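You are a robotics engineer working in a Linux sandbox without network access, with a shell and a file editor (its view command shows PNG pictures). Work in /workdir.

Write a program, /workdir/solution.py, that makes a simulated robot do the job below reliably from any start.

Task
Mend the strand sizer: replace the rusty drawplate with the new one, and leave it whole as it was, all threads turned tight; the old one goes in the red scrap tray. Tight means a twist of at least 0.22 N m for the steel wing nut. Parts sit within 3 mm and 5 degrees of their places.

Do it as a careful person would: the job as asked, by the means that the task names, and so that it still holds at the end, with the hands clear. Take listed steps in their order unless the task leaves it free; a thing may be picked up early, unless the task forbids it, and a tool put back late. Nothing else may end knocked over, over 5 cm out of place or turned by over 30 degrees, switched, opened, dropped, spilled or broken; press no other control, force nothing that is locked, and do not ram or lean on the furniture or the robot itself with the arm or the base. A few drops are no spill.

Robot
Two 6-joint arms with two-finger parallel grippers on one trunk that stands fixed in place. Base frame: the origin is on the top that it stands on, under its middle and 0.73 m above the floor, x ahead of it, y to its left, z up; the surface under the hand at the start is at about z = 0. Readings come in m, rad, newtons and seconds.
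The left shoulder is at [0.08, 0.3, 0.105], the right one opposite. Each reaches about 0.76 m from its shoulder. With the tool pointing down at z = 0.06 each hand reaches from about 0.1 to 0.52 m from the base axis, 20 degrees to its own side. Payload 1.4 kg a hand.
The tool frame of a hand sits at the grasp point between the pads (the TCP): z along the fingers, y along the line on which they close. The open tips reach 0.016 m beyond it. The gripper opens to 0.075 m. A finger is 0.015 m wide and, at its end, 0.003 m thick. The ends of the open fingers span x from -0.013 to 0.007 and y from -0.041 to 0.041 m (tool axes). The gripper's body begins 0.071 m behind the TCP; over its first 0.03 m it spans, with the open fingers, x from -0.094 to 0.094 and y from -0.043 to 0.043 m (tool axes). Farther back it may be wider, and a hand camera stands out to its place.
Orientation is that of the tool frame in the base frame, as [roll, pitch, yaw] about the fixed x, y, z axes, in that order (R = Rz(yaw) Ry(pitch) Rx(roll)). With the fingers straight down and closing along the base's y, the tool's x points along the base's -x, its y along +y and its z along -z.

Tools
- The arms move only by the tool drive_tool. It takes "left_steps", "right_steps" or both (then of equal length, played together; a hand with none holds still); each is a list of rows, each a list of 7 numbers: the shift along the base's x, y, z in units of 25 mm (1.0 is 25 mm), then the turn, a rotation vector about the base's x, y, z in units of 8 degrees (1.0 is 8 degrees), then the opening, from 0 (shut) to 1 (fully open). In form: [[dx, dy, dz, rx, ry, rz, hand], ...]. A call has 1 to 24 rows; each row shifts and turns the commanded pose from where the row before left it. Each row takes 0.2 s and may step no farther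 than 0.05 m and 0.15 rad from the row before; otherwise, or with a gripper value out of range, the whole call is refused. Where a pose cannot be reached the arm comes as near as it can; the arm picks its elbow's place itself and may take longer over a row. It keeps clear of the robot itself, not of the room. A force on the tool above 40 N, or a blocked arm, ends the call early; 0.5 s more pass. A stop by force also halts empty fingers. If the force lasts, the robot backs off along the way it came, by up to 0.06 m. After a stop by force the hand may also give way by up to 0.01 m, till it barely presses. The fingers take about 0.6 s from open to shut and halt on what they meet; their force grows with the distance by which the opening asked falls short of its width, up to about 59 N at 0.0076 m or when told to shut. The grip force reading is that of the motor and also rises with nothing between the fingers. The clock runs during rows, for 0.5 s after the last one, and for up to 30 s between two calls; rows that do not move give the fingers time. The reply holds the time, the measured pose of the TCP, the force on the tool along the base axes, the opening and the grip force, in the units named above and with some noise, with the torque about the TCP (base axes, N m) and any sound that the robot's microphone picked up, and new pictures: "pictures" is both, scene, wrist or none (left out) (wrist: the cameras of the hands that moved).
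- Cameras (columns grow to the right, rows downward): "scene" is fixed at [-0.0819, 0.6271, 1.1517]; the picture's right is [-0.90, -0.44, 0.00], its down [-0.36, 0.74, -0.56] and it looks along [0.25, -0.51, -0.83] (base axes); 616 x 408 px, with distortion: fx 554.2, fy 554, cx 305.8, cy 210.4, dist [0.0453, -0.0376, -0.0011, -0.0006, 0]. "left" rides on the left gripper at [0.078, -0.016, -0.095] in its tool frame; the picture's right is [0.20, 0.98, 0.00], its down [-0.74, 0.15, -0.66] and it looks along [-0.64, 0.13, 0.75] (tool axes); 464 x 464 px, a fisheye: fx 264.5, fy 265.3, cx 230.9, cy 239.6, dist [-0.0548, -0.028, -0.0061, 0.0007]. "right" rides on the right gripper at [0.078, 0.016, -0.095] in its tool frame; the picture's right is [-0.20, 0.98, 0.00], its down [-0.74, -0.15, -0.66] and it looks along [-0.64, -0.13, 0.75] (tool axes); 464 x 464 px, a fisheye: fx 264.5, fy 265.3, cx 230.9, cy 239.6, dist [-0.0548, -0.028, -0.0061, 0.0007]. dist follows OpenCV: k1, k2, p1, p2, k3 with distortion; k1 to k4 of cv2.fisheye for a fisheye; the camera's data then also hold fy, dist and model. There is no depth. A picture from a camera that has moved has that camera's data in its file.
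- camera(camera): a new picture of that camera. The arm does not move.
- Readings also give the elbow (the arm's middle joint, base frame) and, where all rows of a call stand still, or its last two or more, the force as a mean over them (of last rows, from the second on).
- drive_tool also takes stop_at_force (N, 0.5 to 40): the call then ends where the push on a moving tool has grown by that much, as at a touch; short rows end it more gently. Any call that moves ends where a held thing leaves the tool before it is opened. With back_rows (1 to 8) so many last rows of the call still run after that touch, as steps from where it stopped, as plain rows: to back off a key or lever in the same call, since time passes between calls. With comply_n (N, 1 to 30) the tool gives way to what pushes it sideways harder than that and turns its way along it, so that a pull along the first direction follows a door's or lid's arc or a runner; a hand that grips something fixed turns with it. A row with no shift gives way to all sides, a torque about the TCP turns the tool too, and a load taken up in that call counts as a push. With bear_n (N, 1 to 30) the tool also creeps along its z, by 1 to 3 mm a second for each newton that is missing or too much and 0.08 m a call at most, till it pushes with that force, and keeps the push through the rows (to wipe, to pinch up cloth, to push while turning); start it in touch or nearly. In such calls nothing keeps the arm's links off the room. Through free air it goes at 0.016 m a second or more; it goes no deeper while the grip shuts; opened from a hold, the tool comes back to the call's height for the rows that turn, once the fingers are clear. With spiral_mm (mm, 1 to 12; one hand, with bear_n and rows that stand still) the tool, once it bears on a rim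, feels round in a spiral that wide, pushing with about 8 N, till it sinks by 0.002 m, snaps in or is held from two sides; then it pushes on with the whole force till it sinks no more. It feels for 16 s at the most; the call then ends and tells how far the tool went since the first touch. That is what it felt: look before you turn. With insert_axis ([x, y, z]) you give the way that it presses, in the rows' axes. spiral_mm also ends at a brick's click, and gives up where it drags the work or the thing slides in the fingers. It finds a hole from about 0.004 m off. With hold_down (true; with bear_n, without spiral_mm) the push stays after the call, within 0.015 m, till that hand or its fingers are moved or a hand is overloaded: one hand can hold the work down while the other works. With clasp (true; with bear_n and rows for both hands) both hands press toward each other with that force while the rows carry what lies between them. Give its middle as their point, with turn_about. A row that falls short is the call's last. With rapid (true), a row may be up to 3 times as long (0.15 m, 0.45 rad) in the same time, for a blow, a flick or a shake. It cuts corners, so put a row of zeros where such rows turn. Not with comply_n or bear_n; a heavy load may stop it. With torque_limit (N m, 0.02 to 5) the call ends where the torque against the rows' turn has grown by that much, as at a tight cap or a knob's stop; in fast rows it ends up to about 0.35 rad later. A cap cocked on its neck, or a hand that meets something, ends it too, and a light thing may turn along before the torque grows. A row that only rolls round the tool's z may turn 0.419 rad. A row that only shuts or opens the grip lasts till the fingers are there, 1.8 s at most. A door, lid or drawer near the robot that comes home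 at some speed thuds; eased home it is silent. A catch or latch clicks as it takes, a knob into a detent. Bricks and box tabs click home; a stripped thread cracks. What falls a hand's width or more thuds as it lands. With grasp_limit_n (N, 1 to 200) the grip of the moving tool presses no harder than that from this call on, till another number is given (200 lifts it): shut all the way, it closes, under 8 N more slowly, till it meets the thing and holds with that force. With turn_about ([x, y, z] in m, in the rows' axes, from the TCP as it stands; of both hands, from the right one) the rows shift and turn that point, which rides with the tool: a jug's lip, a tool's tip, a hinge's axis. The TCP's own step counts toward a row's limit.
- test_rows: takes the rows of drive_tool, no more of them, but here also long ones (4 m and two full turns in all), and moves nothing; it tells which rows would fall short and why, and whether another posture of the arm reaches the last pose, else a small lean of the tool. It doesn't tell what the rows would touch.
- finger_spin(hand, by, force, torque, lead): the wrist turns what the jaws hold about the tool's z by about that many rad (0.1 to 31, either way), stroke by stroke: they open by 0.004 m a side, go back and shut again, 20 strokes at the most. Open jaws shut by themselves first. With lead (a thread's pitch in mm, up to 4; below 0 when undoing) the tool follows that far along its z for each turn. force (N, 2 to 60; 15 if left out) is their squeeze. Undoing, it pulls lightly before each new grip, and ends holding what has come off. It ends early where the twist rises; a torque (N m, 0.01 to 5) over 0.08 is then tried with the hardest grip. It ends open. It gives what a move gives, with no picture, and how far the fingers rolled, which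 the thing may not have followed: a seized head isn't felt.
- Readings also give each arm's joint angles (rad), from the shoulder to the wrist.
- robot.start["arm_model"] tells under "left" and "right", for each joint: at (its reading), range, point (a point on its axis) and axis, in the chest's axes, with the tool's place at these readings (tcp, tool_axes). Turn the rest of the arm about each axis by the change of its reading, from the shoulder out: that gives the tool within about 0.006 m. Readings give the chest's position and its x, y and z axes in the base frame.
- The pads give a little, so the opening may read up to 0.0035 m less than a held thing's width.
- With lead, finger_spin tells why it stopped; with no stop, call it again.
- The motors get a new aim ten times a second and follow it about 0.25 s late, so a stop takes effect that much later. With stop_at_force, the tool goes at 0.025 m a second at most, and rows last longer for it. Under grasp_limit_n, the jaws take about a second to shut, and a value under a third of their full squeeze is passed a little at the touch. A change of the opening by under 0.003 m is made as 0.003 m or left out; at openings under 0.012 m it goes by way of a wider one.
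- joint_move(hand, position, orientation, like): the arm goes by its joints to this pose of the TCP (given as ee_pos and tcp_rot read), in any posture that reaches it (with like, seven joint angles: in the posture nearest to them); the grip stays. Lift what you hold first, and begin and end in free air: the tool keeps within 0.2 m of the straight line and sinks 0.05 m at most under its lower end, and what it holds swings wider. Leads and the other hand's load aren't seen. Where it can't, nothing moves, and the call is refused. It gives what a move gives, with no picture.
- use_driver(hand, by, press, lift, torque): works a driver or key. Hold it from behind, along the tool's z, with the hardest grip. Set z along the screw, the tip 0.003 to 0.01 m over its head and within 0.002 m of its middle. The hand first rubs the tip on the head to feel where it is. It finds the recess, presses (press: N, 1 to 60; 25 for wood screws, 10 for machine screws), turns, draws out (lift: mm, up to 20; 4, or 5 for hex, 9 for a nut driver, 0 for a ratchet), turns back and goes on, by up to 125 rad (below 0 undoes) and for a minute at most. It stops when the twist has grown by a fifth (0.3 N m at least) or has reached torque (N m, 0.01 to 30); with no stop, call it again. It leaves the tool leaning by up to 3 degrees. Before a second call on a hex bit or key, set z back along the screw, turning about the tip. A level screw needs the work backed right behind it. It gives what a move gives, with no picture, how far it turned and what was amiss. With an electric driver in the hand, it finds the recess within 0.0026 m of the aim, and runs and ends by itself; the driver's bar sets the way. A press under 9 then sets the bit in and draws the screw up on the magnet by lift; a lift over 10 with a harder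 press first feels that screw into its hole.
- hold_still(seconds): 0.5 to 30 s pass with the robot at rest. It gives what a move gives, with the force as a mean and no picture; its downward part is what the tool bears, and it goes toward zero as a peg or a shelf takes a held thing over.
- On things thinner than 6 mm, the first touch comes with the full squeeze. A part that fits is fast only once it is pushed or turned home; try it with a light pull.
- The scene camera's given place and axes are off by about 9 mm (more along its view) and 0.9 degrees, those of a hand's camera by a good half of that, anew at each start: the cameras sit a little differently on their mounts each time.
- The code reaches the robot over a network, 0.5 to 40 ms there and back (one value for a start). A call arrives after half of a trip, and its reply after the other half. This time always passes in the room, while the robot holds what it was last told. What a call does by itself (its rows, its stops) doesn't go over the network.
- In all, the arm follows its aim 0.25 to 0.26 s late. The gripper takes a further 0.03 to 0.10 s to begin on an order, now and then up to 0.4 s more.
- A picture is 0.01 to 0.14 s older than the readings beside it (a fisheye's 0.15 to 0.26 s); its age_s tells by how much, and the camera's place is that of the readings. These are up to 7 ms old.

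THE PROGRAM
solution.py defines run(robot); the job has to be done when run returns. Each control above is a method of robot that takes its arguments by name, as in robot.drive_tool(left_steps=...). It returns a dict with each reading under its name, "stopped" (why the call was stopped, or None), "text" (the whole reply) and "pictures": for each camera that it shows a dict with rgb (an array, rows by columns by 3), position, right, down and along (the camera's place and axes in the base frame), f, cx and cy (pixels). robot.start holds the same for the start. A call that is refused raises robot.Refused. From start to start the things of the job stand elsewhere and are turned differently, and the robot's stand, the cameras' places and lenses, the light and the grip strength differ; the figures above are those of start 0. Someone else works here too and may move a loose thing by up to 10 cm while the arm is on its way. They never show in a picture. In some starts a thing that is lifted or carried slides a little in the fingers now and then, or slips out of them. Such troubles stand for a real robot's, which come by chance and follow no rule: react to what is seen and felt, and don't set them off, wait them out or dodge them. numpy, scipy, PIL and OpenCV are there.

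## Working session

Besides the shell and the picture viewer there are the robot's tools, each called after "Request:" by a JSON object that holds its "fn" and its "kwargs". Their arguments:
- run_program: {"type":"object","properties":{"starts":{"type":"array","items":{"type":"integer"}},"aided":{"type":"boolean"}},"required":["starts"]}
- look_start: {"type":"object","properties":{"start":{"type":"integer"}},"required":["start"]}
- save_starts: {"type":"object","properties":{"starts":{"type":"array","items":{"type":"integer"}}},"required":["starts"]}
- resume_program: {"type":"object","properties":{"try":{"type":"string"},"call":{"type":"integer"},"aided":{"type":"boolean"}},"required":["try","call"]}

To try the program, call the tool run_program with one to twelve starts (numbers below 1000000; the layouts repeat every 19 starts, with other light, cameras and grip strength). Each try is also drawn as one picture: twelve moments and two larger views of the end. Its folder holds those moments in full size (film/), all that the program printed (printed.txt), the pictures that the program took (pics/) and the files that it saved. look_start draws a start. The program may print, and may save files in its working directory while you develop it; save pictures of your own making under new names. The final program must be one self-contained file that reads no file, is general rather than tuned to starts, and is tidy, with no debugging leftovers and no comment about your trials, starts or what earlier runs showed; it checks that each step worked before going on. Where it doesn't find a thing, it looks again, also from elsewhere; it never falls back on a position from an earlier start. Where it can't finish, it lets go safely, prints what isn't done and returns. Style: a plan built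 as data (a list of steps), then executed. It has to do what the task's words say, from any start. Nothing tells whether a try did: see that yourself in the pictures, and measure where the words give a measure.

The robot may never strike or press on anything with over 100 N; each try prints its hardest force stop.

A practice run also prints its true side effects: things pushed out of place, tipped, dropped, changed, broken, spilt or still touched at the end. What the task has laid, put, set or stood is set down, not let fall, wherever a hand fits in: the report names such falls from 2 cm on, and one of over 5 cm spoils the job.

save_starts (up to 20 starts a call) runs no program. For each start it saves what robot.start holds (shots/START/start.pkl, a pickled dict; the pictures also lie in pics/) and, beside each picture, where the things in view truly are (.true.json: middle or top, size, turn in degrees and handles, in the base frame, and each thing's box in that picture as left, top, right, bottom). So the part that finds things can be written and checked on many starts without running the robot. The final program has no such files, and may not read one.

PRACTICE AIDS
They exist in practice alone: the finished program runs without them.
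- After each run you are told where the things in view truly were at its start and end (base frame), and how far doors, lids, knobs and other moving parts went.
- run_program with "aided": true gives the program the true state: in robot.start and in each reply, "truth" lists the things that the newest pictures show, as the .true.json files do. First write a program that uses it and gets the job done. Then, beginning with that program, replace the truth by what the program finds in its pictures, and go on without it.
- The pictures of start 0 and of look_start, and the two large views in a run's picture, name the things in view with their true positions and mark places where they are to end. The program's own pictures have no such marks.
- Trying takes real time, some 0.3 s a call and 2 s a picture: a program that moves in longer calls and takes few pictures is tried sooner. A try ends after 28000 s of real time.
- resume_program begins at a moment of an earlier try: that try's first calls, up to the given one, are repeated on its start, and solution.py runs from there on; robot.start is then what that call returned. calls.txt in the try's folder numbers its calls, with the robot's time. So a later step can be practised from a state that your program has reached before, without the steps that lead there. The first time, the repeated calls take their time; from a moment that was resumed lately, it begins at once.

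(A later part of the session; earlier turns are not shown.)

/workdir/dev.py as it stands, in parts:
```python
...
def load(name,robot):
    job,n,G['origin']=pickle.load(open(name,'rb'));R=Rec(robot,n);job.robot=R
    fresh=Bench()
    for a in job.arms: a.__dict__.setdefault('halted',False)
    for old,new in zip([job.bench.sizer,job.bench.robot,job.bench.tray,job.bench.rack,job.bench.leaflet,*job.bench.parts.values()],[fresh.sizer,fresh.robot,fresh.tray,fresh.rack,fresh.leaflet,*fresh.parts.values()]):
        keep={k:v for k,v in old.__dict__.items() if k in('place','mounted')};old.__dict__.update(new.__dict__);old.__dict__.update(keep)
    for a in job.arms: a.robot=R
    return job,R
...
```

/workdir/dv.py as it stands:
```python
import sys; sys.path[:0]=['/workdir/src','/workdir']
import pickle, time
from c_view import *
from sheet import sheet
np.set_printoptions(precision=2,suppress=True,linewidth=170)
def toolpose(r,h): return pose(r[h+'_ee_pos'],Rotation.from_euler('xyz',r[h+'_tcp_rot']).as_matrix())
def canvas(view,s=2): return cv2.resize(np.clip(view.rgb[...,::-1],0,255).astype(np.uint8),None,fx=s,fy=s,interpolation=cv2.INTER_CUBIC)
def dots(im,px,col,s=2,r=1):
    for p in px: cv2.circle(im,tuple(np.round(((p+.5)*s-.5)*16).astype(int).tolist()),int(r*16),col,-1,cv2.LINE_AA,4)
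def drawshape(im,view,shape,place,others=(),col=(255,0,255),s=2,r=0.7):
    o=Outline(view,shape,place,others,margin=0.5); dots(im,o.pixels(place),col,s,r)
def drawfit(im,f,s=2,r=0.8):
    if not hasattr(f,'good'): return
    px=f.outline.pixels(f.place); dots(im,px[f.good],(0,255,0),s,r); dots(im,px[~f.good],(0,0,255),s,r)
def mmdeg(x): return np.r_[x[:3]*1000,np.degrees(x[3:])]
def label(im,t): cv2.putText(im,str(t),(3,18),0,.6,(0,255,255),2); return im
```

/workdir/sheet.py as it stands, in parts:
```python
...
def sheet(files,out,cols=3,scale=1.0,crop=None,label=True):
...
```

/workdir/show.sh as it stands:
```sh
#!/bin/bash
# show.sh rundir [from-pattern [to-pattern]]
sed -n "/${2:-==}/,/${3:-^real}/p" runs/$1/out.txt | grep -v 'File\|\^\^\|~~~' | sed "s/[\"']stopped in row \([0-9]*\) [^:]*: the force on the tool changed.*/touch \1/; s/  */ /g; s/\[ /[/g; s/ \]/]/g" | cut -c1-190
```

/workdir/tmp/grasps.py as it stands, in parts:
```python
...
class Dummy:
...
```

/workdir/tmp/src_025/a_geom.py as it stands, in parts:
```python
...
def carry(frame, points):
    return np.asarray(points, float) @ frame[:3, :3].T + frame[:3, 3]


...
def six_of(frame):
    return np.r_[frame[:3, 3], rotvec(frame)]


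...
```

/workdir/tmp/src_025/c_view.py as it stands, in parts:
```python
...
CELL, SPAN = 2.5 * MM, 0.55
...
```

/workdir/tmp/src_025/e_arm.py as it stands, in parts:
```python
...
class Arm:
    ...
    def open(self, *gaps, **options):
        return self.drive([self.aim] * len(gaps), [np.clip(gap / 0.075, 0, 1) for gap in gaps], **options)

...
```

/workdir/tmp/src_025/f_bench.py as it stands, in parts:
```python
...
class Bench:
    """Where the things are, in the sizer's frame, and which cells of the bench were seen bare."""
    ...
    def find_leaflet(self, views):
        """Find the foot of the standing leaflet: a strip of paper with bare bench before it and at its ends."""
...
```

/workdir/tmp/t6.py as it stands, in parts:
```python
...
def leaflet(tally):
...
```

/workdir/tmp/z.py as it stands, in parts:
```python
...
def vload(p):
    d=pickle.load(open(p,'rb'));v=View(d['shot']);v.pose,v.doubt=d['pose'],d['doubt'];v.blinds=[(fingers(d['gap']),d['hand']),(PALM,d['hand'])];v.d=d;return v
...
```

```bash
cd /workdir && ./show.sh 025_start106 "== 7" "== 8"; ./show.sh 025_start106 "== 10" | head -75
```

```text
== 7 put_on new plate call 247 t=501.6 real 1400
 choose #247 t=501.6 new plate right [0. 0. 50.] w 3/24 makeshift 0.00 lean 0 roll -49
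 go #251 t=523.2 tool [0.51 -251.62 87.22] roll -49 lag [1.9 -0.7 0.2] F [0.4 -0.3 0.2] Tz -0.01 gap 75.0
 look 253 right tool [0.22 -251.3 87.04] located False jump [0. 0. 0. 0. 0. 0.]
 follow #253 t=524.1 new plate True [-1.68 -250.17 5.76 0. 0. 0.21]
 ! 254 ['right hand out of reach, approached as far as the arm can: row 5 (row 5: joint 6 at its end (1 ']
Trouble: the right arm was stopped: out of reach
 choose #256 t=528.6 new plate right [0. -15. 50.] w 3/24 makeshift 0.00 lean 0 roll -53
 go #258 t=539.5 tool [-3.04 -234.53 87.54] roll -53 lag [-1.3 0.6 1.3] F [0. -0.6 1.3] Tz -0.02 gap 44.0
 look 260 right tool [-2.38 -233.75 86.98] located True jump [0.76 0.48 0.13 0.1 -0.18 -0.05]
 follow #260 t=540.5 new plate True [-0.75 -250.49 4.35 -0. 0. 0.03]
 ! 261 ['right hand out of reach, approached as far as the arm can: row 11 (row 11: joint 6 at its end (']
Trouble: the right arm was stopped: out of reach
 choose #263 t=546.2 new plate right [0. 0. 50.] w 3/24 makeshift 0.00 lean 0 roll 131
 go #266 t=564.9 tool [-1.08 -252.75 84.6] roll 131 lag [-0.4 -2.4 -0.2] F [0.3 0.7 0.7] Tz -0.00 gap 44.0
 look 268 right tool [-1.07 -253.02 84.36] located False jump [0. 0. 0. 0. 0. 0.]
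 follow #268 t=565.8 new plate True [-0.21 -249.48 6.76 -0. 0. 0.26]
 settle #269 t=567.0 miss 0.9 tool [0.37 -249.02 87.28] roll 131 lag [0.2 -2.2 -0.3] F [-0.7 0.2 -0.7] Tz -0.01 gap 23.8
 look 271 right tool [-0.77 -248.37 59.43] located False jump [0. 0. 0. 0. 0. 0.]
 follow #271 t=568.7 new plate True [-0.14 -249.73 7.34 -0. 0. 0.18]
 settle #272 t=570.0 miss 0.8 tool [-0.46 -249.12 57.43] roll 131 lag [-0.6 -0.3 0.3] F [-0. 1.5 -0.3] Tz -0.01 gap 23.8
 grip #273 t=571.2 tool [-0.67 -249.38 56.45] roll 131 lag [-0.8 -0.6 -0.7] F [-0.7 0.3 -0.] Tz 0.02 gap 2.0
 look 274 right tool [-0.67 -249.38 56.45] located False jump [0. 0. 0. 0. 0. 0.]
 felt (0, [146]) held [-0.12 -0.59 49.25] change [-0.31 0.58 -0.14 -0.32 -0.12 0.09] at [-0.45 -249.15 7.2 -0.32 -0.12 0.27]
 truth [('drawplate', -1, -250, 34, -90.0, 0)]
 look 276 right tool [-0.56 -249.74 82.73] located False jump [0. 0. 0. 0. 0. 0.]
 felt (188, []) held [-0.12 -0.59 49.25] change [0. 0. 0. 0. 0. 0.] at [-0.35 -249.51 33.47 -0.32 -0.11 0.16]
 truth [('drawplate', -1, -251, 60, -90.0, 0)]
 lift #276 t=573.8 tool [-0.56 -249.74 82.73] roll 131 lag [-0.7 -1. -0.4] F [-0.9 0.1 -2.7] Tz 0.01 gap 2.0
 go #278 t=585.8 tool [-45.68 -0.73 137.83] roll 22 lag [-0.7 -0.2 -1.4] F [0.2 1.7 -0.5] Tz 0.03 gap 2.0
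 look 279 right tool [-45.81 -0.57 137.39] located True jump [-0.13 0.16 -0.44 -0.1 0.04 0.2]
 felt (123, [132, 132, 136]) held [-0.12 -0.59 49.25] change [0. 0. 0. 0. 0. 0.] at [-45.32 0.06 88.14 0.15 -0.42 -0.19]
 truth [('drawplate', -46, 0, 114, -90.0, 1)]
 go #280 t=590.4 tool [-0.44 -1.47 138.82] roll 35 lag [-0.4 -0.9 -0.5] F [-0.5 -0.9 -1.5] Tz -0.05 gap 2.0
 look 281 right tool [-1.59 -1.63 138.61] located True jump [-1.16 -0.15 -0.2 -0.1 0.17 -0.19]
 felt (189, []) held [-0.12 -0.59 49.25] change [0. 0. 0. 0. 0. 0.] at [-1.14 -1.11 89.36 0.03 -0.38 -0.84]
 truth [('drawplate', 0, -1, 116, -91.0, 1)]
 settle #282 t=591.7 miss 0.4 tool [-0.04 -0.49 136.55] roll 35 lag [-0.4 -0.9 -0.2] F [-0.8 0.4 -1.2] Tz -0.08 gap 2.0
 look 283 right tool [0.51 -0.35 136.68] located True jump [0.55 0.15 0.13 0.04 -0.16 -0.13]
 felt (169, []) held [-0.12 -0.59 49.25] change [0. 0. 0. 0. 0. 0.] at [0.54 0.14 87.42 -0.01 0.1 -0.14]
 truth [('drawplate', 0, 0, 114, -90.0, 1)]
 settle #284 t=593.0 miss 0.4 tool [0.15 -0.39 133.09] roll 35 lag [-0.1 -0.8 -0.4] F [1.1 0.6 -1.2] Tz -0.01 gap 2.0
 lower #286 t=595.1 above -1.4 tool [-0.13 0.19 120.85] roll 35 lag [-0.2 0.1 0.2] F [0. -0.1 -0.1] Tz -0.01 gap 2.0
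 ! 288 [touch 5
 lower #288 t=598.8 above 0.8 tool [-0.53 -0.49 74.37] roll 35 lag [0. 0. 0.] F [-1. -0.6 -0.9] Tz -0.04 gap 2.0
 release #291 t=602.0 tool [0.04 -2.52 105.89] roll 36 lag [0.4 -2.1 -0.2] F [-0.7 -1.3 -0.1] Tz 0.00 gap 24.1
 look 292 right tool [0.61 -2.7 104.36] located True jump [0.57 -0.18 -1.53 -0.05 -0.09 0.01]
 seated #292 t=602.0 new plate True [0.23 0. 23.64 0. 0. 0.1]
== 8 put_on clamp bar call 292 t=602.0 real 1664
== 10 put_on left collar call 352 t=678.0 real 1843
 choose #352 t=678.0 left collar right [0. 0. 18.5] w 21/42 makeshift 0.00 lean 0 roll 64
 go #355 t=685.3 tool [-79.2 242.2 47.24] roll 65 lag [1.3 1.5 2.5] F [-0.3 -0.2 0.7] Tz -0.00 gap 42.6
 look 357 right tool [-79.09 242.1 47.34] located False jump [0. 0. 0. 0. 0. 0.]
 truth [('ss collar', -170, 266, 7, -36.0, 0)]
 follow #357 t=686.0 left collar False [-80.43 240.74 5.12 0. -0. 60.08]
Trouble: the left collar is not where it was
 go #361 t=697.1 tool [87.42 -189. 165.57] roll 0 lag [-0.2 0.9 0.6] F [-0.8 -0.3 -1.2] Tz -0.00 gap 62.7
 go #363 t=701.5 tool [-78.85 222.33 186.57] roll 1 lag [-1.7 1.3 0.6] F [-0.3 0.3 1.2] Tz -0.00 gap 75.0
 look 364 left tool [-64.97 226.27 187.44] located True jump [13.89 3.94 0.87 0.42 0.09 1.61]
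 go #366 t=706.2 tool [-52.13 214.07 118.97] roll 56 lag [-2. -1.5 2.9] F [0.1 0.8 0.2] Tz -0.01 gap 75.0
 look 367 left tool [-55.71 208.78 119.1] located True jump [-3.59 -5.29 0.12 -0.26 -0.27 0.96]
 oddities #367 t=706.2 view 364 211@[-400. 146. 0.] 153@[-398. 108. 0.] 90@[-401. 65. 0.]
 oddities #367 t=706.2 view 367 252@[-168. 269. 0.]
 go #369 t=712.5 tool [32.74 281.44 187.15] roll -45 lag [-1.1 -0.2 2.1] F [-1.1 0.4 -0.9] Tz 0.04 gap 75.0
 look 370 left tool [32.74 281.44 187.15] located False jump [-0. 0. -0. -0. 0. 0.]
 go #371 t=715.3 tool [32.25 280.82 187.27] roll 25 lag [-1.5 -0.9 2.2] F [0.5 0.1 0.2] Tz 0.00 gap 75.0
 look 372 left tool [33.45 281.81 186.6] located True jump [1.2 0.98 -0.67 0.06 -0.18 -0.31]
 go #373 t=717.9 tool [31.52 282.95 186.43] roll 91 lag [-1.8 -0.8 1.4] F [0.5 -1.3 0.8] Tz -0.00 gap 75.0
 look 374 left tool [31.52 282.95 186.43] located False jump [0. -0. 0. -0. -0. 0.]
 oddities #374 t=717.9 view 370 282@[-178. 268. 0.]
 oddities #374 t=717.9 view 372 
 oddities #374 t=717.9 view 374 236@[-175. 255. 0.]
 go #376 t=723.0 tool [85.87 459.61 168.31] roll 0 lag [-2.2 -0.3 3.5] F [1.1 0.6 0.7] Tz 0.02 gap 75.0
 go #378 t=728.0 tool [31.55 -13.59 184.5] roll 45 lag [-0.1 0.3 -0.5] F [1.2 1.6 0.4] Tz -0.04 gap 62.7
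 look 379 right tool [31.94 -14.74 184.8] located True jump [0.39 -1.15 0.3 -0.12 -0.18 -1.17]
 go #380 t=730.1 tool [32.49 -13.63 184.1] roll -24 lag [1. 0.4 -0.9] F [-0.1 1.4 -0.1] Tz 0.03 gap 62.7
 look 381 right tool [31.73 -13.05 184.18] located True jump [-0.76 0.58 0.08 0.01 -0.05 2.16]
 go #382 t=734.8 tool [33.53 -13.33 184.91] roll -91 lag [0.5 0.3 -0.1] F [1.1 0.8 0.7] Tz 0.03 gap 62.7
 look 383 right tool [32.13 -12.84 185.49] located True jump [-1.4 0.49 0.58 0.1 -0.1 1.08]
 oddities #383 t=734.8 view 379 134@[-172. 268. 0.]
 oddities #383 t=734.8 view 381 
 oddities #383 t=734.8 view 383 
 go #385 t=738.3 tool [28.55 -92.66 165.98] roll -53 lag [0.3 0.6 1.2] F [0.4 -0.1 1.6] Tz -0.01 gap 62.7
 look 387 right tool [28.97 -92.02 165.92] located True jump [0.62 0.39 0.76 0.12 -0.22 -0.61]
 go #388 t=742.0 tool [28.14 -73.05 164.65] roll 0 lag [0.1 0.5 -0.1] F [0.7 1.1 0.8] Tz -0.07 gap 74.8
 look 389 right tool [27.59 -73.06 164.31] located True jump [-0.55 -0.01 -0.34 -0.04 0.09 -2.13]
 go #392 t=747.8 tool [9.91 -62.69 165.43] roll 54 lag [-0.6 0.8 0.5] F [-0.8 -0. 0.9] Tz 0.02 gap 74.8
 look 393 right tool [9.24 -62.41 165.85] located True jump [-0.68 0.28 0.41 -0.01 0.08 0.06]
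 oddities #393 t=747.8 view 387 
 oddities #393 t=747.8 view 389 
 oddities #393 t=747.8 view 393 
 go #394 t=753.4 tool [19.95 92.27 165.24] roll -56 lag [-0. 0.5 0.8] F [-0.8 -1.3 0.2] Tz 0.00 gap 74.8
 look 395 right tool [21.24 91.96 165.3] located True jump [1.29 -0.31 0.05 0.08 -0.21 0.18]
 go #396 t=756.1 tool [6.8 109.56 164.63] roll -1 lag [-0.8 0.9 -0.3] F [0.6 1.1 0.9] Tz -0.01 gap 74.8
 look 397 right tool [6.49 109.04 164.39] located True jump [-0.31 -0.52 -0.25 -0.12 0.07 -0.41]
 go #398 t=759.0 tool [-11.7 106.57 165.06] roll 57 lag [0.2 -0.1 -0.] F [-1. -1. -1.] Tz -0.02 gap 74.8
 look 399 right tool [-11.4 106.23 164.78] located True jump [0.29 -0.33 -0.27 -0.06 -0.03 -0.28]
 oddities #399 t=759.0 view 395 
 oddities #399 t=759.0 view 397 163@[-175. 266. 0.]
 oddities #399 t=759.0 view 399 264@[-178. 276. 0.] 232@[-354. 65. 0.] 221@[-355. 36. 0.]
 go #400 t=763.4 tool [104.12 -70.17 164.73] roll 56 lag [-0.3 -0.2 -0.5] F [1.8 0.5 1.6] Tz 0.02 gap 74.8
 look 401 right tool [104.32 -68.43 165.78] located True jump [0.21 1.74 1.05 0.22 -0.19 0.36]
 oddities #401 t=763.4 view 401 
 go #404 t=769.3 tool [113.55 105.58 165.35] roll 0 lag [0.6 0.3 0.5] F [-1.3 -1.5 -1.8] Tz -0.00 gap 74.8
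 look 405 right tool [114.27 105.05 164.89] located True jump [0.72 -0.53 -0.45 -0.1 -0.01 -0.02]
 go #406 t=772.0 tool [91.95 109.13 164.97] roll 57 lag [-1.2 0.2 -0.1] F [2.29 2.41 1.3] Tz -0.01 gap 74.8
 look 407 right tool [93.06 107.99 165.28] located True jump [1.1 -1.14 0.31 0.03 -0.11 -1.72]
 oddities #407 t=772.0 view 405 
 oddities #407 t=772.0 view 407 203@[-178. 271. 0.]
 go #409 t=782.6 tool [87.65 -188.03 165.18] roll 2 lag [0.2 1.2 0.4] F [0.6 0.7 0.9] Tz 0.03 gap 74.8
 oddities #410 t=782.6 view 410 
Trouble: the left collar is nowhere to be seen
 go #412 t=787.5 tool [-64.56 232.46 117.47] roll 56 lag [-3. -1.2 1.6] F [0.3 -1. 0.5] Tz -0.03 gap 75.0
 look 413 left tool [-64.66 230.9 117.75] located True jump [-0.1 -1.56 0.28 -0.33 -0.02 0.23]
 oddities #413 t=787.5 view 413 205@[-167. 269. 0.]
 go #415 t=792.5 tool [30.17 283.05 186.65] roll -45 lag [-1.7 -0.4 1.7] F [0.91 -2.1 1.] Tz 0.04 gap 75.0
 look 416 left tool [30.17 283.05 186.65] located False jump [-0. 0. -0. -0. 0. 0.]
 go #417 t=795.6 tool [30.11 282.53 186.82] roll 25 lag [-1.7 -0.9 1.9] F [-0.6 0.5 1.] Tz -0.05 gap 75.0
 look 418 left tool [31.13 283.46 186.33] located True jump [1.02 0.93 -0.49 0.1 -0.15 -0.2]
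 go #419 t=798.4 tool [30.16 283.37 186.96] roll 90 lag [-1.3 -0.9 1.9] F [0.6 -0.7 0.8] Tz -0.00 gap 75.0
 look 420 left tool [30.16 283.37 186.96] located False jump [0. -0. 0. -0. 0. 0.]
 oddities #420 t=798.4 view 416 299@[-172. 274. 0.]
 oddities #420 t=798.4 view 418 
 oddities #420 t=798.4 view 420 250@[-175. 270. 0.]
```

View /workdir/runs/025_start107/film.png

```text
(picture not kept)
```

```bash
cd /workdir && sed -n 108,137p runs/025_start107/out.txt | cut -c1-220; cat tmp/grasps.py | head -40; cat tmp/z.py
```

```text
  stroke #141 t=286.3 None z 117.0 tool [ -1.34  74.92 134.59] roll 90 lag [-1.3  0.8 -1.9] F [ 0.09 -1.3  -0.1 ] Tz -0.09 gap 17.4
  comes_off #143 t=288.2 False tool [ -1.11  74.81 134.85] roll 90 lag [-1.1  0.7 -1.7] F [ 2.59 -2.51  0.2 ] Tz -0.06 gap 17.4
  grip #145 t=293.1 tool [ -0.68  74.02 136.33] roll -89 lag [-0.7  0.  -0.2] F [-0.09  2.3   0.1 ] Tz -0.05 gap 17.4
  stroke #146 t=295.9 None z 117.6 tool [ -1.34  74.9  135.72] roll 90 lag [-1.3  0.8 -1.2] F [ 0.5 -0.   0.9] Tz 0.02 gap 17.0
  comes_off #147 t=296.8 True tool [ -1.13  74.82 143.04] roll 90 lag [-1.1  0.7 -0.9] F [-0.9  0.  -1.3] Tz 0.01 gap 17.0
  look 149 left tool [ -0.56  74.45 155.04] located True jump [ 0.18 -0.2   0.68 -0.01 -0.21 -0.09]
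       felt 1 held [-0.55 -0.03 18.74] change [  0.06  -1.15   0.7    0.61  -0.67 -10.13] at [   0.13   74.62  136.31   -0.4    -1.29 -166.56]
       truth [(' wing nut', 0, 74, 148, 13.0, 0)]
  lift #149 t=297.8 tool [ -0.56  74.45 155.04] roll 90 lag [-0.7  0.5 -0.9] F [-0.39  1.7  -0.3 ] Tz -0.04 gap 17.0
  choose #149 t=297.8 clamp bar right [ 0.   0.  19.5] w 34/55 makeshift 0.00 lean 0 roll 32
  parking #149 t=297.8 clamp bar [-100.   -0.    0.    0.    0.    0.]
  parking #149 t=297.8 left wing nut [ 130.  120.    0.   -0.   -0. -180.]
   ! 151 ['the left forearm leant on something, up to 43 N', 'hardest press of base, trunk or arm so far: 43 N', 'stopped in row 4 (left hand): the arm was blocked (forearm on something outside); the commanded']
Trouble: the left arm was stopped: stopped in row 4 (left hand): the arm was blocked (forearm on something outside); the commanded pose is now the measured one
   ! 152 ['the left forearm leant on something, up to 10 N', 'hardest press of base, trunk or arm so far: 43 N']
  choose #152 t=311.0 clamp bar right [ 0.   0.  19.5] w 34/55 makeshift 0.00 lean 0 roll 32
  parking #152 t=311.0 clamp bar [-100.   -0.    0.    0.    0.    0.]
  parking #152 t=311.0 left wing nut [ 130.  120.    0.   -0.   -0. -180.]
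   ! 153 ['the left forearm leant on something, up to 18 N', 'hardest press of base, trunk or arm so far: 43 N']
   ! 154 ['the left forearm leant on something, up to 47 N', 'hardest press of base, trunk or arm so far: 46 N']
   ! 155 ['the left forearm leant on something, up to 46 N', 'hardest press of base, trunk or arm so far: 46 N']
Trouble: the left arm was stopped: something holds it up
   ! 156 ['the left forearm leant on something, up to 20 N', 'hardest press of base, trunk or arm so far: 46 N']
  choose #156 t=320.5 clamp bar right [ 0.   0.  19.5] w 34/55 makeshift 0.00 lean 0 roll 32
  parking #156 t=320.5 clamp bar [-100.   -0.    0.    0.    0.    0.]
  parking #156 t=320.5 left wing nut [ 130.  120.    0.   -0.   -0. -180.]
   ! 157 ['the left forearm leant on something, up to 31 N', 'hardest press of base, trunk or arm so far: 46 N']
   ! 158 ['the left forearm leant on something, up to 46 N', 'hardest press of base, trunk or arm so far: 46 N', 'stopped in row 2 (left hand): the arm was blocked (forearm on something outside); the commanded']
Trouble: the left arm was stopped: stopped in row 2 (left hand): the arm was blocked (forearm on something outside); the commanded pose is now the measured one
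   ! 159 ['the left forearm leant on something, up to 11 N', 'hardest press of base, trunk or arm so far: 46 N']
import sys;sys.path.insert(0,'/workdir')
import dev
from dev import *
class Dummy:
    start={};Refused=Exception
def job_of(x,places,mounted):
    job,R=dev.load(x['dir']+'/end.pkl',Dummy());b=job.bench
    for t in [b.sizer,b.tray,b.rack,b.leaflet,*b.parts.values()]: t.place=places.get(t.name)
    for p in b.parts.values(): p.mounted=mounted[p.name]
    for a in job.arms: a.load=None
    return job
def kinematic(job):
    for a in job.arms:
        def drive(aims,grips=None,a=a,**k):
            for aim in aims:
                q=a.chain.inverse(aim,a.angles)
                if q is None or a.chain.leeway(q)<0: print('UNREACHABLE ROW',end=' ');continue
                if abs(q-a.angles).max()>.6: print('JUMP',np.degrees(q-a.angles).round(),end=' ')
                a.angles=q;a.aim=a.reading=aim;a.path.append(a.tool)
        a.drive=drive;a.path=[];a.aim=a.reading
dev.G['R']=None
def cases(*ends):
    for f in ('nut','bar'):
        for x,P,places,mounted in pickle.load(open(f'/workdir/tmp/poses_{f}.pkl','rb')):
            if x['part'].endswith(ends):
                job=job_of(x,places,mounted);part=job.bench.parts[x['part']];part.place,part.mounted=P,False
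                yield x,job,part
if __name__=='__main__':
  for x,job,part in cases(*sys.argv[1:]):
    t0=time.time();P=part.place
    print(x['s'],x['part'][:7],(carry(P,part.middle)*1000).round(),f'tilt {np.degrees(np.arccos(P[2,2].clip(-1,1))):.0f}',end=' ')
    try:
        arm,g=job.choose(part,job.freed(part));T=P@g.tool
        print(arm.side,f'w {g.width*1000:.0f}/{g.opening*1000:.0f} ms {g.makeshift:.2f} lean {np.degrees(slant(T)):.0f} roll {np.degrees(arm.polar(T)[2]):.0f} strain {np.degrees(arm.strain(T)):.0f}',end=' ')
        if g.makeshift and part.size[0]>.01:
            kinematic(job);job.travel(arm,shifted(T,job.above(part,P,T)));arm.move(T);arm.gap=g.width
            held=inv(g.tool);part.place=None;arm.load,arm.grasp,arm.held=part,g,held;job.draw_up(arm);arm.path=[]
            Q=job.parking(arm,part,g,held);T=Q@g.tool;job.travel(arm,shifted(levelled(T),EZ*.03));arm.move(shifted(T,EZ*.015))
            print(f'rows {len(arm.path)} top {max(t[2,3] for t in arm.path)*1000:.0f} clear {job.bench.clearance(swept(arm.path,arm.gap,part,held),part)*1000:.0f}',end=' ')
            print(f'-> {(Q[:3,3]*1000).round()} tilt {np.degrees(np.arccos(Q[2,2].clip(-1,1))):.0f} lean {np.degrees(slant(T)):.0f} roll {np.degrees(arm.polar(T)[2]):.0f} r {arm.polar(T)[1]:.2f}',end=' ')
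import sys; sys.path.insert(0,'/workdir')
from dv import *
from f_bench import *
def vload(p):
    d=pickle.load(open(p,'rb'));v=View(d['shot']);v.pose,v.doubt=d['pose'],d['doubt'];v.blinds=[(fingers(d['gap']),d['hand']),(PALM,d['hand'])];v.d=d;return v
def crop(im,c,r,s): 
    c=np.round(np.array(c)*s).astype(int)+r*s;return np.ascontiguousarray(cv2.copyMakeBorder(im,*[r*s]*4,0)[c[1]-r*s:c[1]+r*s,c[0]-r*s:c[0]+r*s])
if __name__=='__main__':
    ims=[]
    for n in (20,23,25,83,86,93):
        v=vload(f'runs/017_start3/views/{n:04d}.pkl');d=v.d
        P=d['hand']@d['held'] if d['load'] else inv(v.pose)@d['places']['right wing nut']
        ims.append(crop(canvas(v,5),v.project(carry(P,[0,0,.012])),58,5))
    sheet(ims,'tmp/a.png',3)
```

```bash
cd /workdir && cat > tmp/lf.py <<'EOF'
import sys;sys.path[:0]=['/workdir','/workdir/tmp']
from grasps import *
import glob
for d in sorted(glob.glob('/workdir/runs/025_start*')):
    job,R=dev.load(d+'/ck1.pkl',Dummy());b=job.bench
    log=pickle.load(open(d+'/log.pkl','rb'))
    T={}
    for n,k,r in log[:40]:
        for t in r.get('truth') or []:
            T.setdefault(t['name'],t)
    o=np.r_[T['green clamp bar']['centre'][:2],0];l=T['leaflet']
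    print(d[-3:],'true',((np.array(l['centre'])-o)*1000).round(),l['yaw']+90,l.get('size'),'est',None if b.leaflet.place is None else mmdeg(six_of(b.leaflet.place)).round())
a=job.arms[0];print(a.chain.points,a.chain.axes,a.chain.tool,a.chain.zero,a.chain.range)
EOF
cd tmp && timeout 300 python3 lf.py
```

```text
100 true [314.  28. 133.] -10.0 [0.42, 0.193, 0.265] est [318.  30.   0.   0.   0.  -9.]
101 true [272. -71. 133.] 16.0 [0.42, 0.193, 0.265] est [273. -73.   0.   0.   0.  15.]
102 true [263.  84. 133.] -11.0 [0.42, 0.193, 0.265] est [264.  85.   0.   0.   0. -12.]
103 true [265.  36. 133.] 11.0 [0.42, 0.193, 0.265] est [267.  38.   0.   0.   0.  12.]
104 true [285. 110. 133.] 16.0 [0.42, 0.193, 0.265] est [288. 112.   0.   0.   0.  15.]
105 true [ 262. -128.  133.] -5.0 [0.42, 0.193, 0.265] est [ 261. -133.    0.    0.    0.   -6.]
106 true [ 249. -135.  133.] 8.0 [0.42, 0.193, 0.265] est [ 250. -137.    0.    0.    0.    9.]
107 true [ 260. -114.  133.] 20.0 [0.42, 0.193, 0.265] est [ 275. -153.    0.    0.    0.   21.]
108 true [267. -80. 133.] 11.0 [0.42, 0.193, 0.265] est [ 272. -115.    0.    0.    0.   12.]
109 true [258.  20. 133.] -9.0 [0.42, 0.193, 0.265] est [260.  22.   0.   0.   0.  -9.]
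110 true [284.  77. 133.] -6.0 [0.42, 0.193, 0.265] est [283.  75.   0.   0.   0.  -6.]
111 true [346.  -8. 133.] 13.0 [0.42, 0.193, 0.265] est [348.  -5.   0.   0.   0.  15.]
[[0.06 0.3  0.06]
 [0.08 0.3  0.1 ]
 [0.19 0.3  0.34]
 [0.44 0.3  0.37]
 [0.48 0.3  0.3 ]
 [0.44 0.3  0.26]] [[ 0.  0. -1.]
 [ 0.  1.  0.]
 [ 0.  1.  0.]
 [ 0.  1.  0.]
 [ 1. -0.  0.]
 [-0.  0.  1.]] [[-1.   -0.    0.    0.4 ]
 [-0.    1.   -0.    0.3 ]
 [-0.   -0.   -1.    0.13]
 [ 0.    0.    0.    1.  ]] [0.   0.43 1.26 1.45 1.57 0.01] [[-2.58  3.02]
 [-1.54  2.06]
 [ 0.03  3.05]
 [-1.54  1.54]
 [ 0.03  3.11]
 [-2.06  2.06]]
```

```bash
cd /workdir && cat > tmp/lf2.py <<'EOF'
from z import *
import glob
ims=[]
for s in (107,108,105):
    fs=sorted(glob.glob(f'/workdir/runs/025_start{s}/views/*.pkl'))[:6]
    vs=[vload(f) for f in fs]
    tally = sum(paper * 1.0 - bare for bare, paper in map(plain_cells, vs)).clip(-1, 1)
    im=np.repeat(((tally+1)*127).astype(np.uint8)[...,None],3,2)
    b=Bench();b.find_leaflet(vs)
    for P,c in ((b.leaflet.place,(0,0,255)),):
        pts=carry(P,np.array([(-.0965,-.21,0),(-.0965,.21,0),(.0965,.21,0),(.0965,-.21,0)]))
        cv2.polylines(im,[((pts[:,:2]+SPAN)/CELL).round().astype(np.int32)],True,c)
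    ims.append(np.ascontiguousarray(im[::-1,::-1].transpose(1,0,2)))
    if s!=105: ims+= [cv2.resize(canvas(v,1),im.shape[:2]) for v in vs[::2]]
sheet(ims,'/workdir/tmp/a.png',4)
EOF
cd tmp && timeout 300 python3 lf2.py; grep -n "SPAN\|CELL" ../src/c_view.py
```

```text
6:CELL, SPAN = 2.5 * MM, 0.55
7:GRID = np.stack(np.meshgrid(*[np.arange(-SPAN, SPAN, CELL)] * 2, [0.0]), axis=-1)[:, :, 0]
```

View /workdir/tmp/a.png

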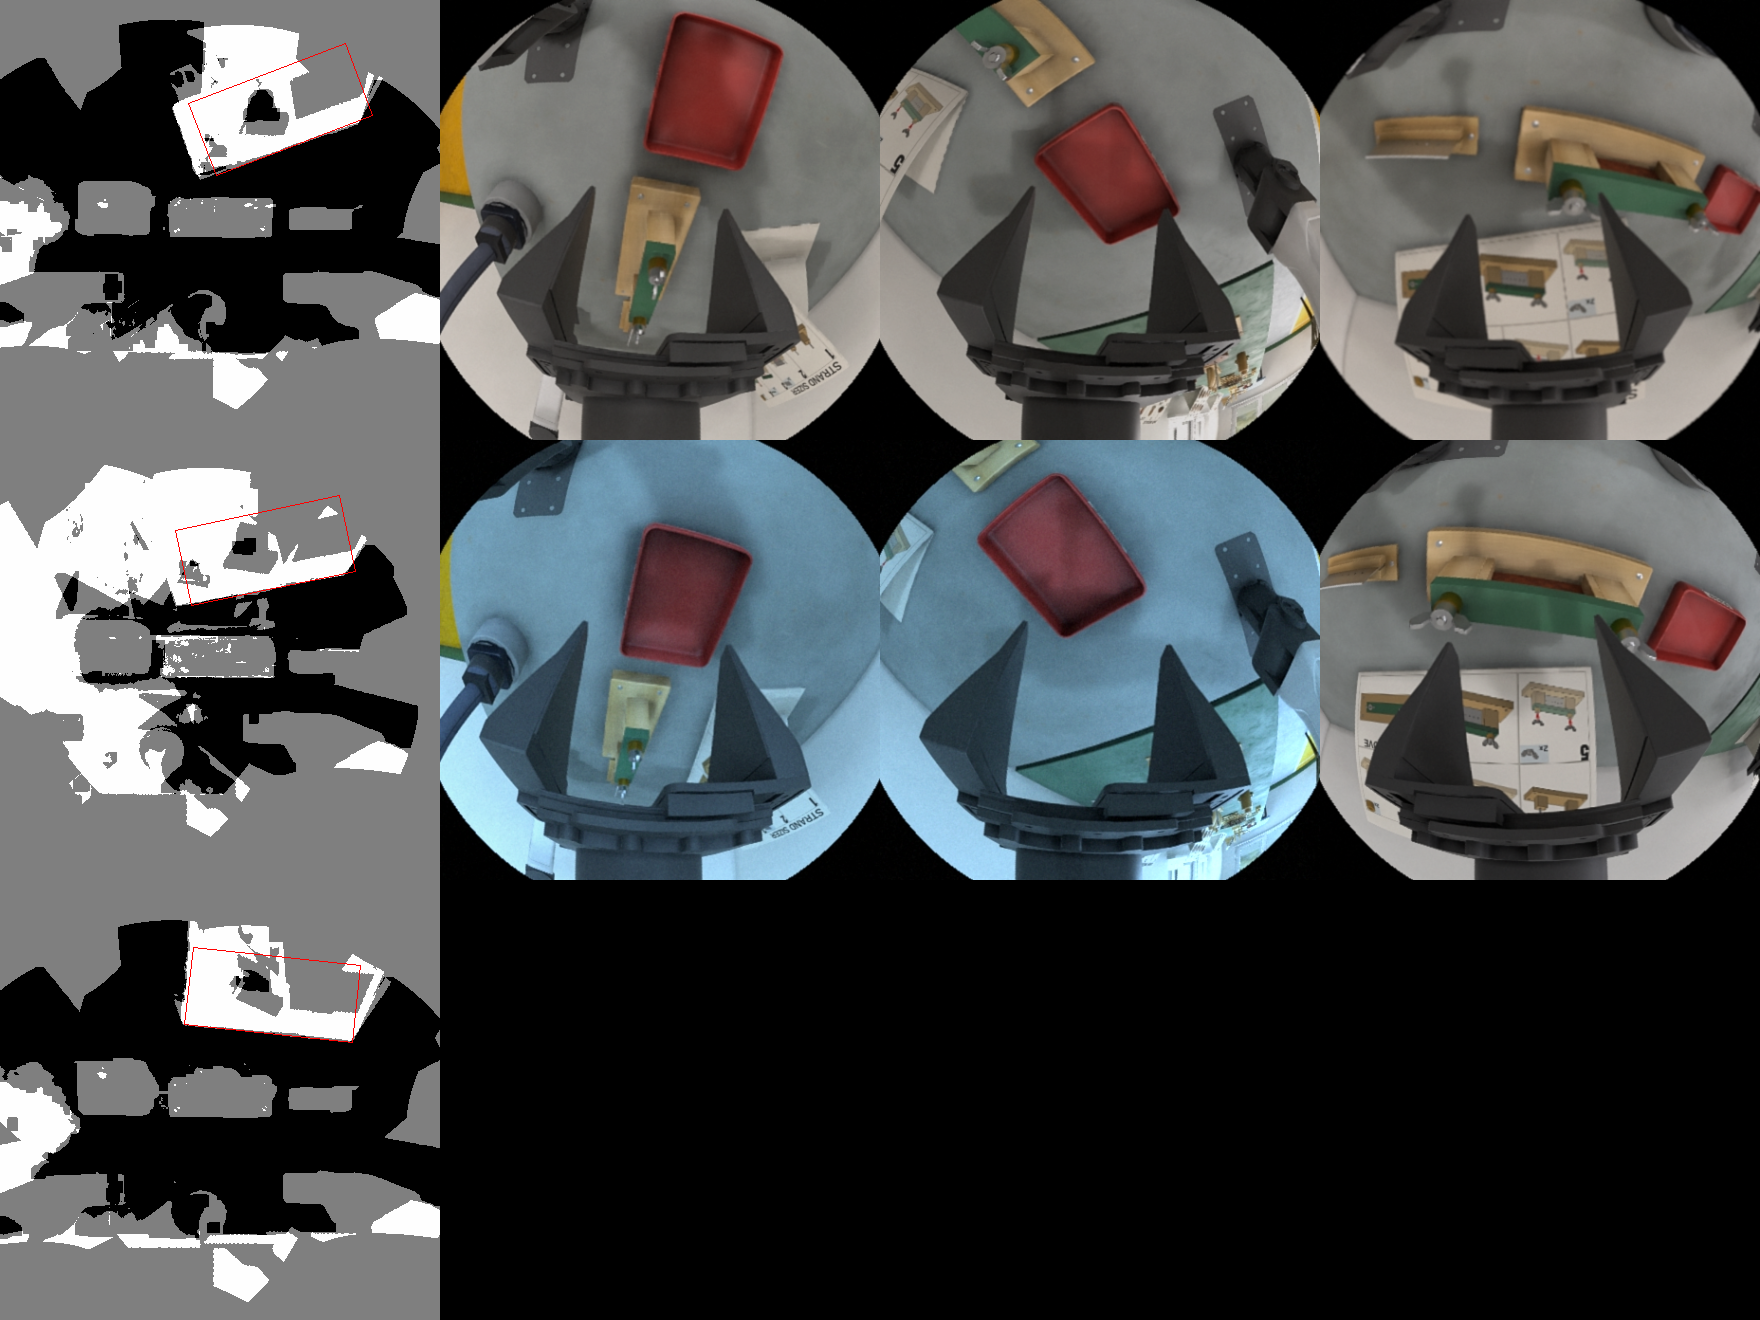

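```bash
cd /workdir && cat > tmp/q.py <<'EOF'
import sys,pickle,numpy as np
log=pickle.load(open(f'/workdir/runs/{sys.argv[1]}/log.pkl','rb'))
for i in range(int(sys.argv[2]),int(sys.argv[3])):
    n,k,r=log[i]
    side='left' if 'left_steps' in k else 'right'
    print(i,n,{a:(len(b) if isinstance(b,list) else b) for a,b in k.items()},r.get(side+'_joint angles'),r.get(side+'_ee_pos'),r.get(side+'_tcp_rot'))
    for l in r['text'].split('\n'):
        if not l.startswith(('left_','right_','chest','clock','right joints','left joints','stops so','taken')): print('     ',l[:400])
EOF
python3 tmp/q.py 025_start106 247 275; python3 tmp/q.py 025_start108 248 262
```

```text
247 camera {'camera': 'right'} None None None
248 drive_tool {'right_steps': 4} [1.293, 0.602, 0.0, 0.749, 1.415, 1.548, -0.188] [0.1861, 0.1252, 0.1955] [-3.089, 0.374, -1.646]
249 drive_tool {'right_steps': 24} [-0.56, -0.353, 0.0, 1.843, 1.517, 1.518, 0.583] [0.2165, -0.3593, 0.1904] [3.023, 0.084, 1.996]
250 drive_tool {'right_steps': 4} [-0.955, -0.428, 0.0, 1.885, 1.517, 1.506, 0.717] [0.1815, -0.4033, 0.1925] [2.983, 0.085, 1.468]
251 drive_tool {'right_steps': 3} [-0.925, -0.34, 0.0, 2.251, 1.203, 1.534, 0.747] [0.1834, -0.4035, 0.0887] [3.096, -0.005, 1.47]
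252 drive_tool {'right_steps': 1} [-0.925, -0.34, 0.0, 2.253, 1.203, 1.534, 0.747] [0.1831, -0.4032, 0.0885] [3.096, -0.007, 1.47]
253 camera {'camera': 'right'} None None None
254 drive_tool {'right_steps': 9} [-1.007, -0.6, 0.0, 2.4, 1.321, 1.529, 2.053] [0.1783, -0.401, 0.0879] [3.141, -0.047, 0.084]
      right hand out of reach, approached as far as the arm can: row 5 (row 5: joint 6 at its end (1 is at the shoulder); short by 0.002 m and 0.349 rad)
255 drive_tool {'right_steps': 1} [-1.009, -0.604, 0.0, 2.4, 1.323, 1.529, 2.051] [0.1778, -0.4008, 0.088] [3.14, -0.047, 0.082]
256 drive_tool {'right_steps': 4} [-1.018, -0.618, 0.0, 2.208, 1.496, 1.525, 2.042] [0.1767, -0.4001, 0.1389] [3.112, -0.066, 0.084]
257 drive_tool {'right_steps': 10} [-0.869, -0.408, 0.0, 2.107, 1.414, 1.534, 0.799] [0.1805, -0.3843, 0.136] [3.095, -0.005, 1.475]
258 drive_tool {'right_steps': 2} [-0.876, -0.412, 0.0, 2.293, 1.227, 1.534, 0.789] [0.1803, -0.3857, 0.0893] [3.093, -0.004, 1.478]
259 drive_tool {'right_steps': 1} [-0.876, -0.412, 0.0, 2.295, 1.225, 1.532, 0.789] [0.1802, -0.3854, 0.0886] [3.093, -0.005, 1.478]
260 camera {'camera': 'right'} None None None
261 drive_tool {'right_steps': 22} [-1.002, -0.621, 0.0, 2.412, 1.319, 1.534, 2.049] [0.1771, -0.3989, 0.087] [3.129, -0.047, 0.093]
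      right hand out of reach, approached as far as the arm can: row 11 (row 11: joint 6 at its end (1 is at the shoulder); short by 0.001 m and 0.14 rad)
262 drive_tool {'right_steps': 1} [-0.997, -0.614, 0.0, 2.409, 1.323, 1.536, 2.059] [0.1773, -0.399, 0.0868] [3.137, -0.042, 0.085]
263 drive_tool {'right_steps': 4} [-1.007, -0.634, 0.0, 2.224, 1.485, 1.522, 2.059] [0.1778, -0.3987, 0.137] [3.105, -0.075, 0.077]
264 drive_tool {'right_steps': 24} [-0.506, -0.307, 0.0, 2.047, 1.349, 1.541, -0.979] [0.202, -0.4146, 0.1321] [-3.115, 0.054, -2.667]
265 drive_tool {'right_steps': 7} [-0.469, -0.576, 0.0, 2.196, 1.485, 1.534, -1.934] [0.1766, -0.3981, 0.1334] [-3.095, 0.021, -1.676]
266 drive_tool {'right_steps': 2} [-0.476, -0.599, 0.0, 2.393, 1.312, 1.534, -1.943] [0.1752, -0.3988, 0.0864] [-3.097, 0.021, -1.676]
267 drive_tool {'right_steps': 1} [-0.478, -0.599, 0.0, 2.395, 1.311, 1.534, -1.943] [0.1752, -0.3991, 0.0862] [-3.094, 0.021, -1.676]
268 camera {'camera': 'right'} None None None
269 drive_tool {'right_steps': 1} [-0.449, -0.606, 0.0, 2.386, 1.325, 1.534, -1.932] [0.1767, -0.3948, 0.0891] [-3.094, 0.021, -1.656]
270 drive_tool {'right_steps': 3, 'stop_at_force': 25} [-0.438, -0.599, 0.0, 2.492, 1.22, 1.539, -1.923] [0.1756, -0.394, 0.0611] [-3.105, 0.019, -1.656]
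271 camera {'camera': 'right'} None None None
272 drive_tool {'right_steps': 1} [-0.443, -0.593, 0.0, 2.499, 1.21, 1.539, -1.927] [0.1759, -0.3948, 0.0591] [-3.105, 0.019, -1.658]
273 drive_tool {'right_steps': 2, 'grasp_limit_n': 200} [-0.445, -0.59, 0.0, 2.501, 1.206, 1.539, -1.929] [0.1757, -0.3951, 0.0581] [-3.108, 0.021, -1.658]
274 camera {'camera': 'right'} None None None
248 drive_tool {'right_steps': 7, 'stop_at_force': 8} [1.222, 0.881, 0.0, 0.826, 1.415, 1.574, -0.372] [0.2252, 0.1067, 0.0584] [-3.131, 0.018, -1.548]
      stopped in row 5 (right hand): the force on the tool changed by as much as was asked; the commanded pose now lies on the row's line, as far along as the tool got
249 drive_tool {'right_steps': 1} [1.223, 0.881, 0.0, 0.822, 1.415, 1.574, -0.37] [0.2252, 0.1071, 0.0588] [-3.129, 0.021, -1.548]
250 drive_tool {'right_steps': 24} [1.185, 0.911, 0.0, 0.88, 1.321, 1.578, -0.408] [0.2457, 0.1079, 0.0307] [-3.124, 0.024, -1.548]
251 drive_tool {'right_steps': 8} [1.187, 0.911, 0.0, 0.883, 1.321, 1.578, -0.408] [0.2443, 0.1076, 0.0303] [-3.124, 0.023, -1.547]
252 drive_tool {'right_steps': 4} [1.19, 0.853, 0.0, 0.744, 1.457, 1.585, -0.41] [0.2442, 0.1069, 0.0894] [-3.094, 0.075, -1.541]
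253 camera {'camera': 'right'} None None None
254 drive_tool {'right_steps': 2} [1.194, 0.724, 0.0, 0.815, 1.405, 1.593, -0.407] [0.2434, 0.1063, 0.1271] [-3.042, 0.171, -1.534]
255 drive_tool {'right_steps': 24} [-0.538, -0.215, 0.0, 2.03, 1.321, 1.574, 0.763] [0.2344, -0.3694, 0.1212] [3.14, 0.005, 1.841]
256 drive_tool {'right_steps': 2} [-0.691, -0.227, 0.0, 2.033, 1.333, 1.583, 0.885] [0.2233, -0.3938, 0.1228] [-3.134, 0.01, 1.565]
257 drive_tool {'right_steps': 2} [-0.691, -0.218, 0.0, 2.169, 1.19, 1.583, 0.883] [0.2228, -0.3931, 0.0869] [-3.135, 0.011, 1.569]
258 drive_tool {'right_steps': 1} [-0.688, -0.218, 0.0, 2.171, 1.189, 1.583, 0.885] [0.223, -0.3927, 0.0866] [-3.135, 0.011, 1.569]
259 camera {'camera': 'right'} None None None
260 drive_tool {'right_steps': 8} [-0.73, -0.403, 0.0, 2.302, 1.255, 1.571, 2.051] [0.2239, -0.3944, 0.085] [-3.131, 0.005, 0.361]
      right hand out of reach, approached as far as the arm can: row 4 (row 4: joint 6 at its end (1 is at the shoulder); short by 0.002 m and 0.349 rad)
261 drive_tool {'right_steps': 1} [-0.731, -0.401, 0.0, 2.302, 1.255, 1.571, 2.049] [0.224, -0.3944, 0.085] [-3.131, 0.005, 0.361]
```

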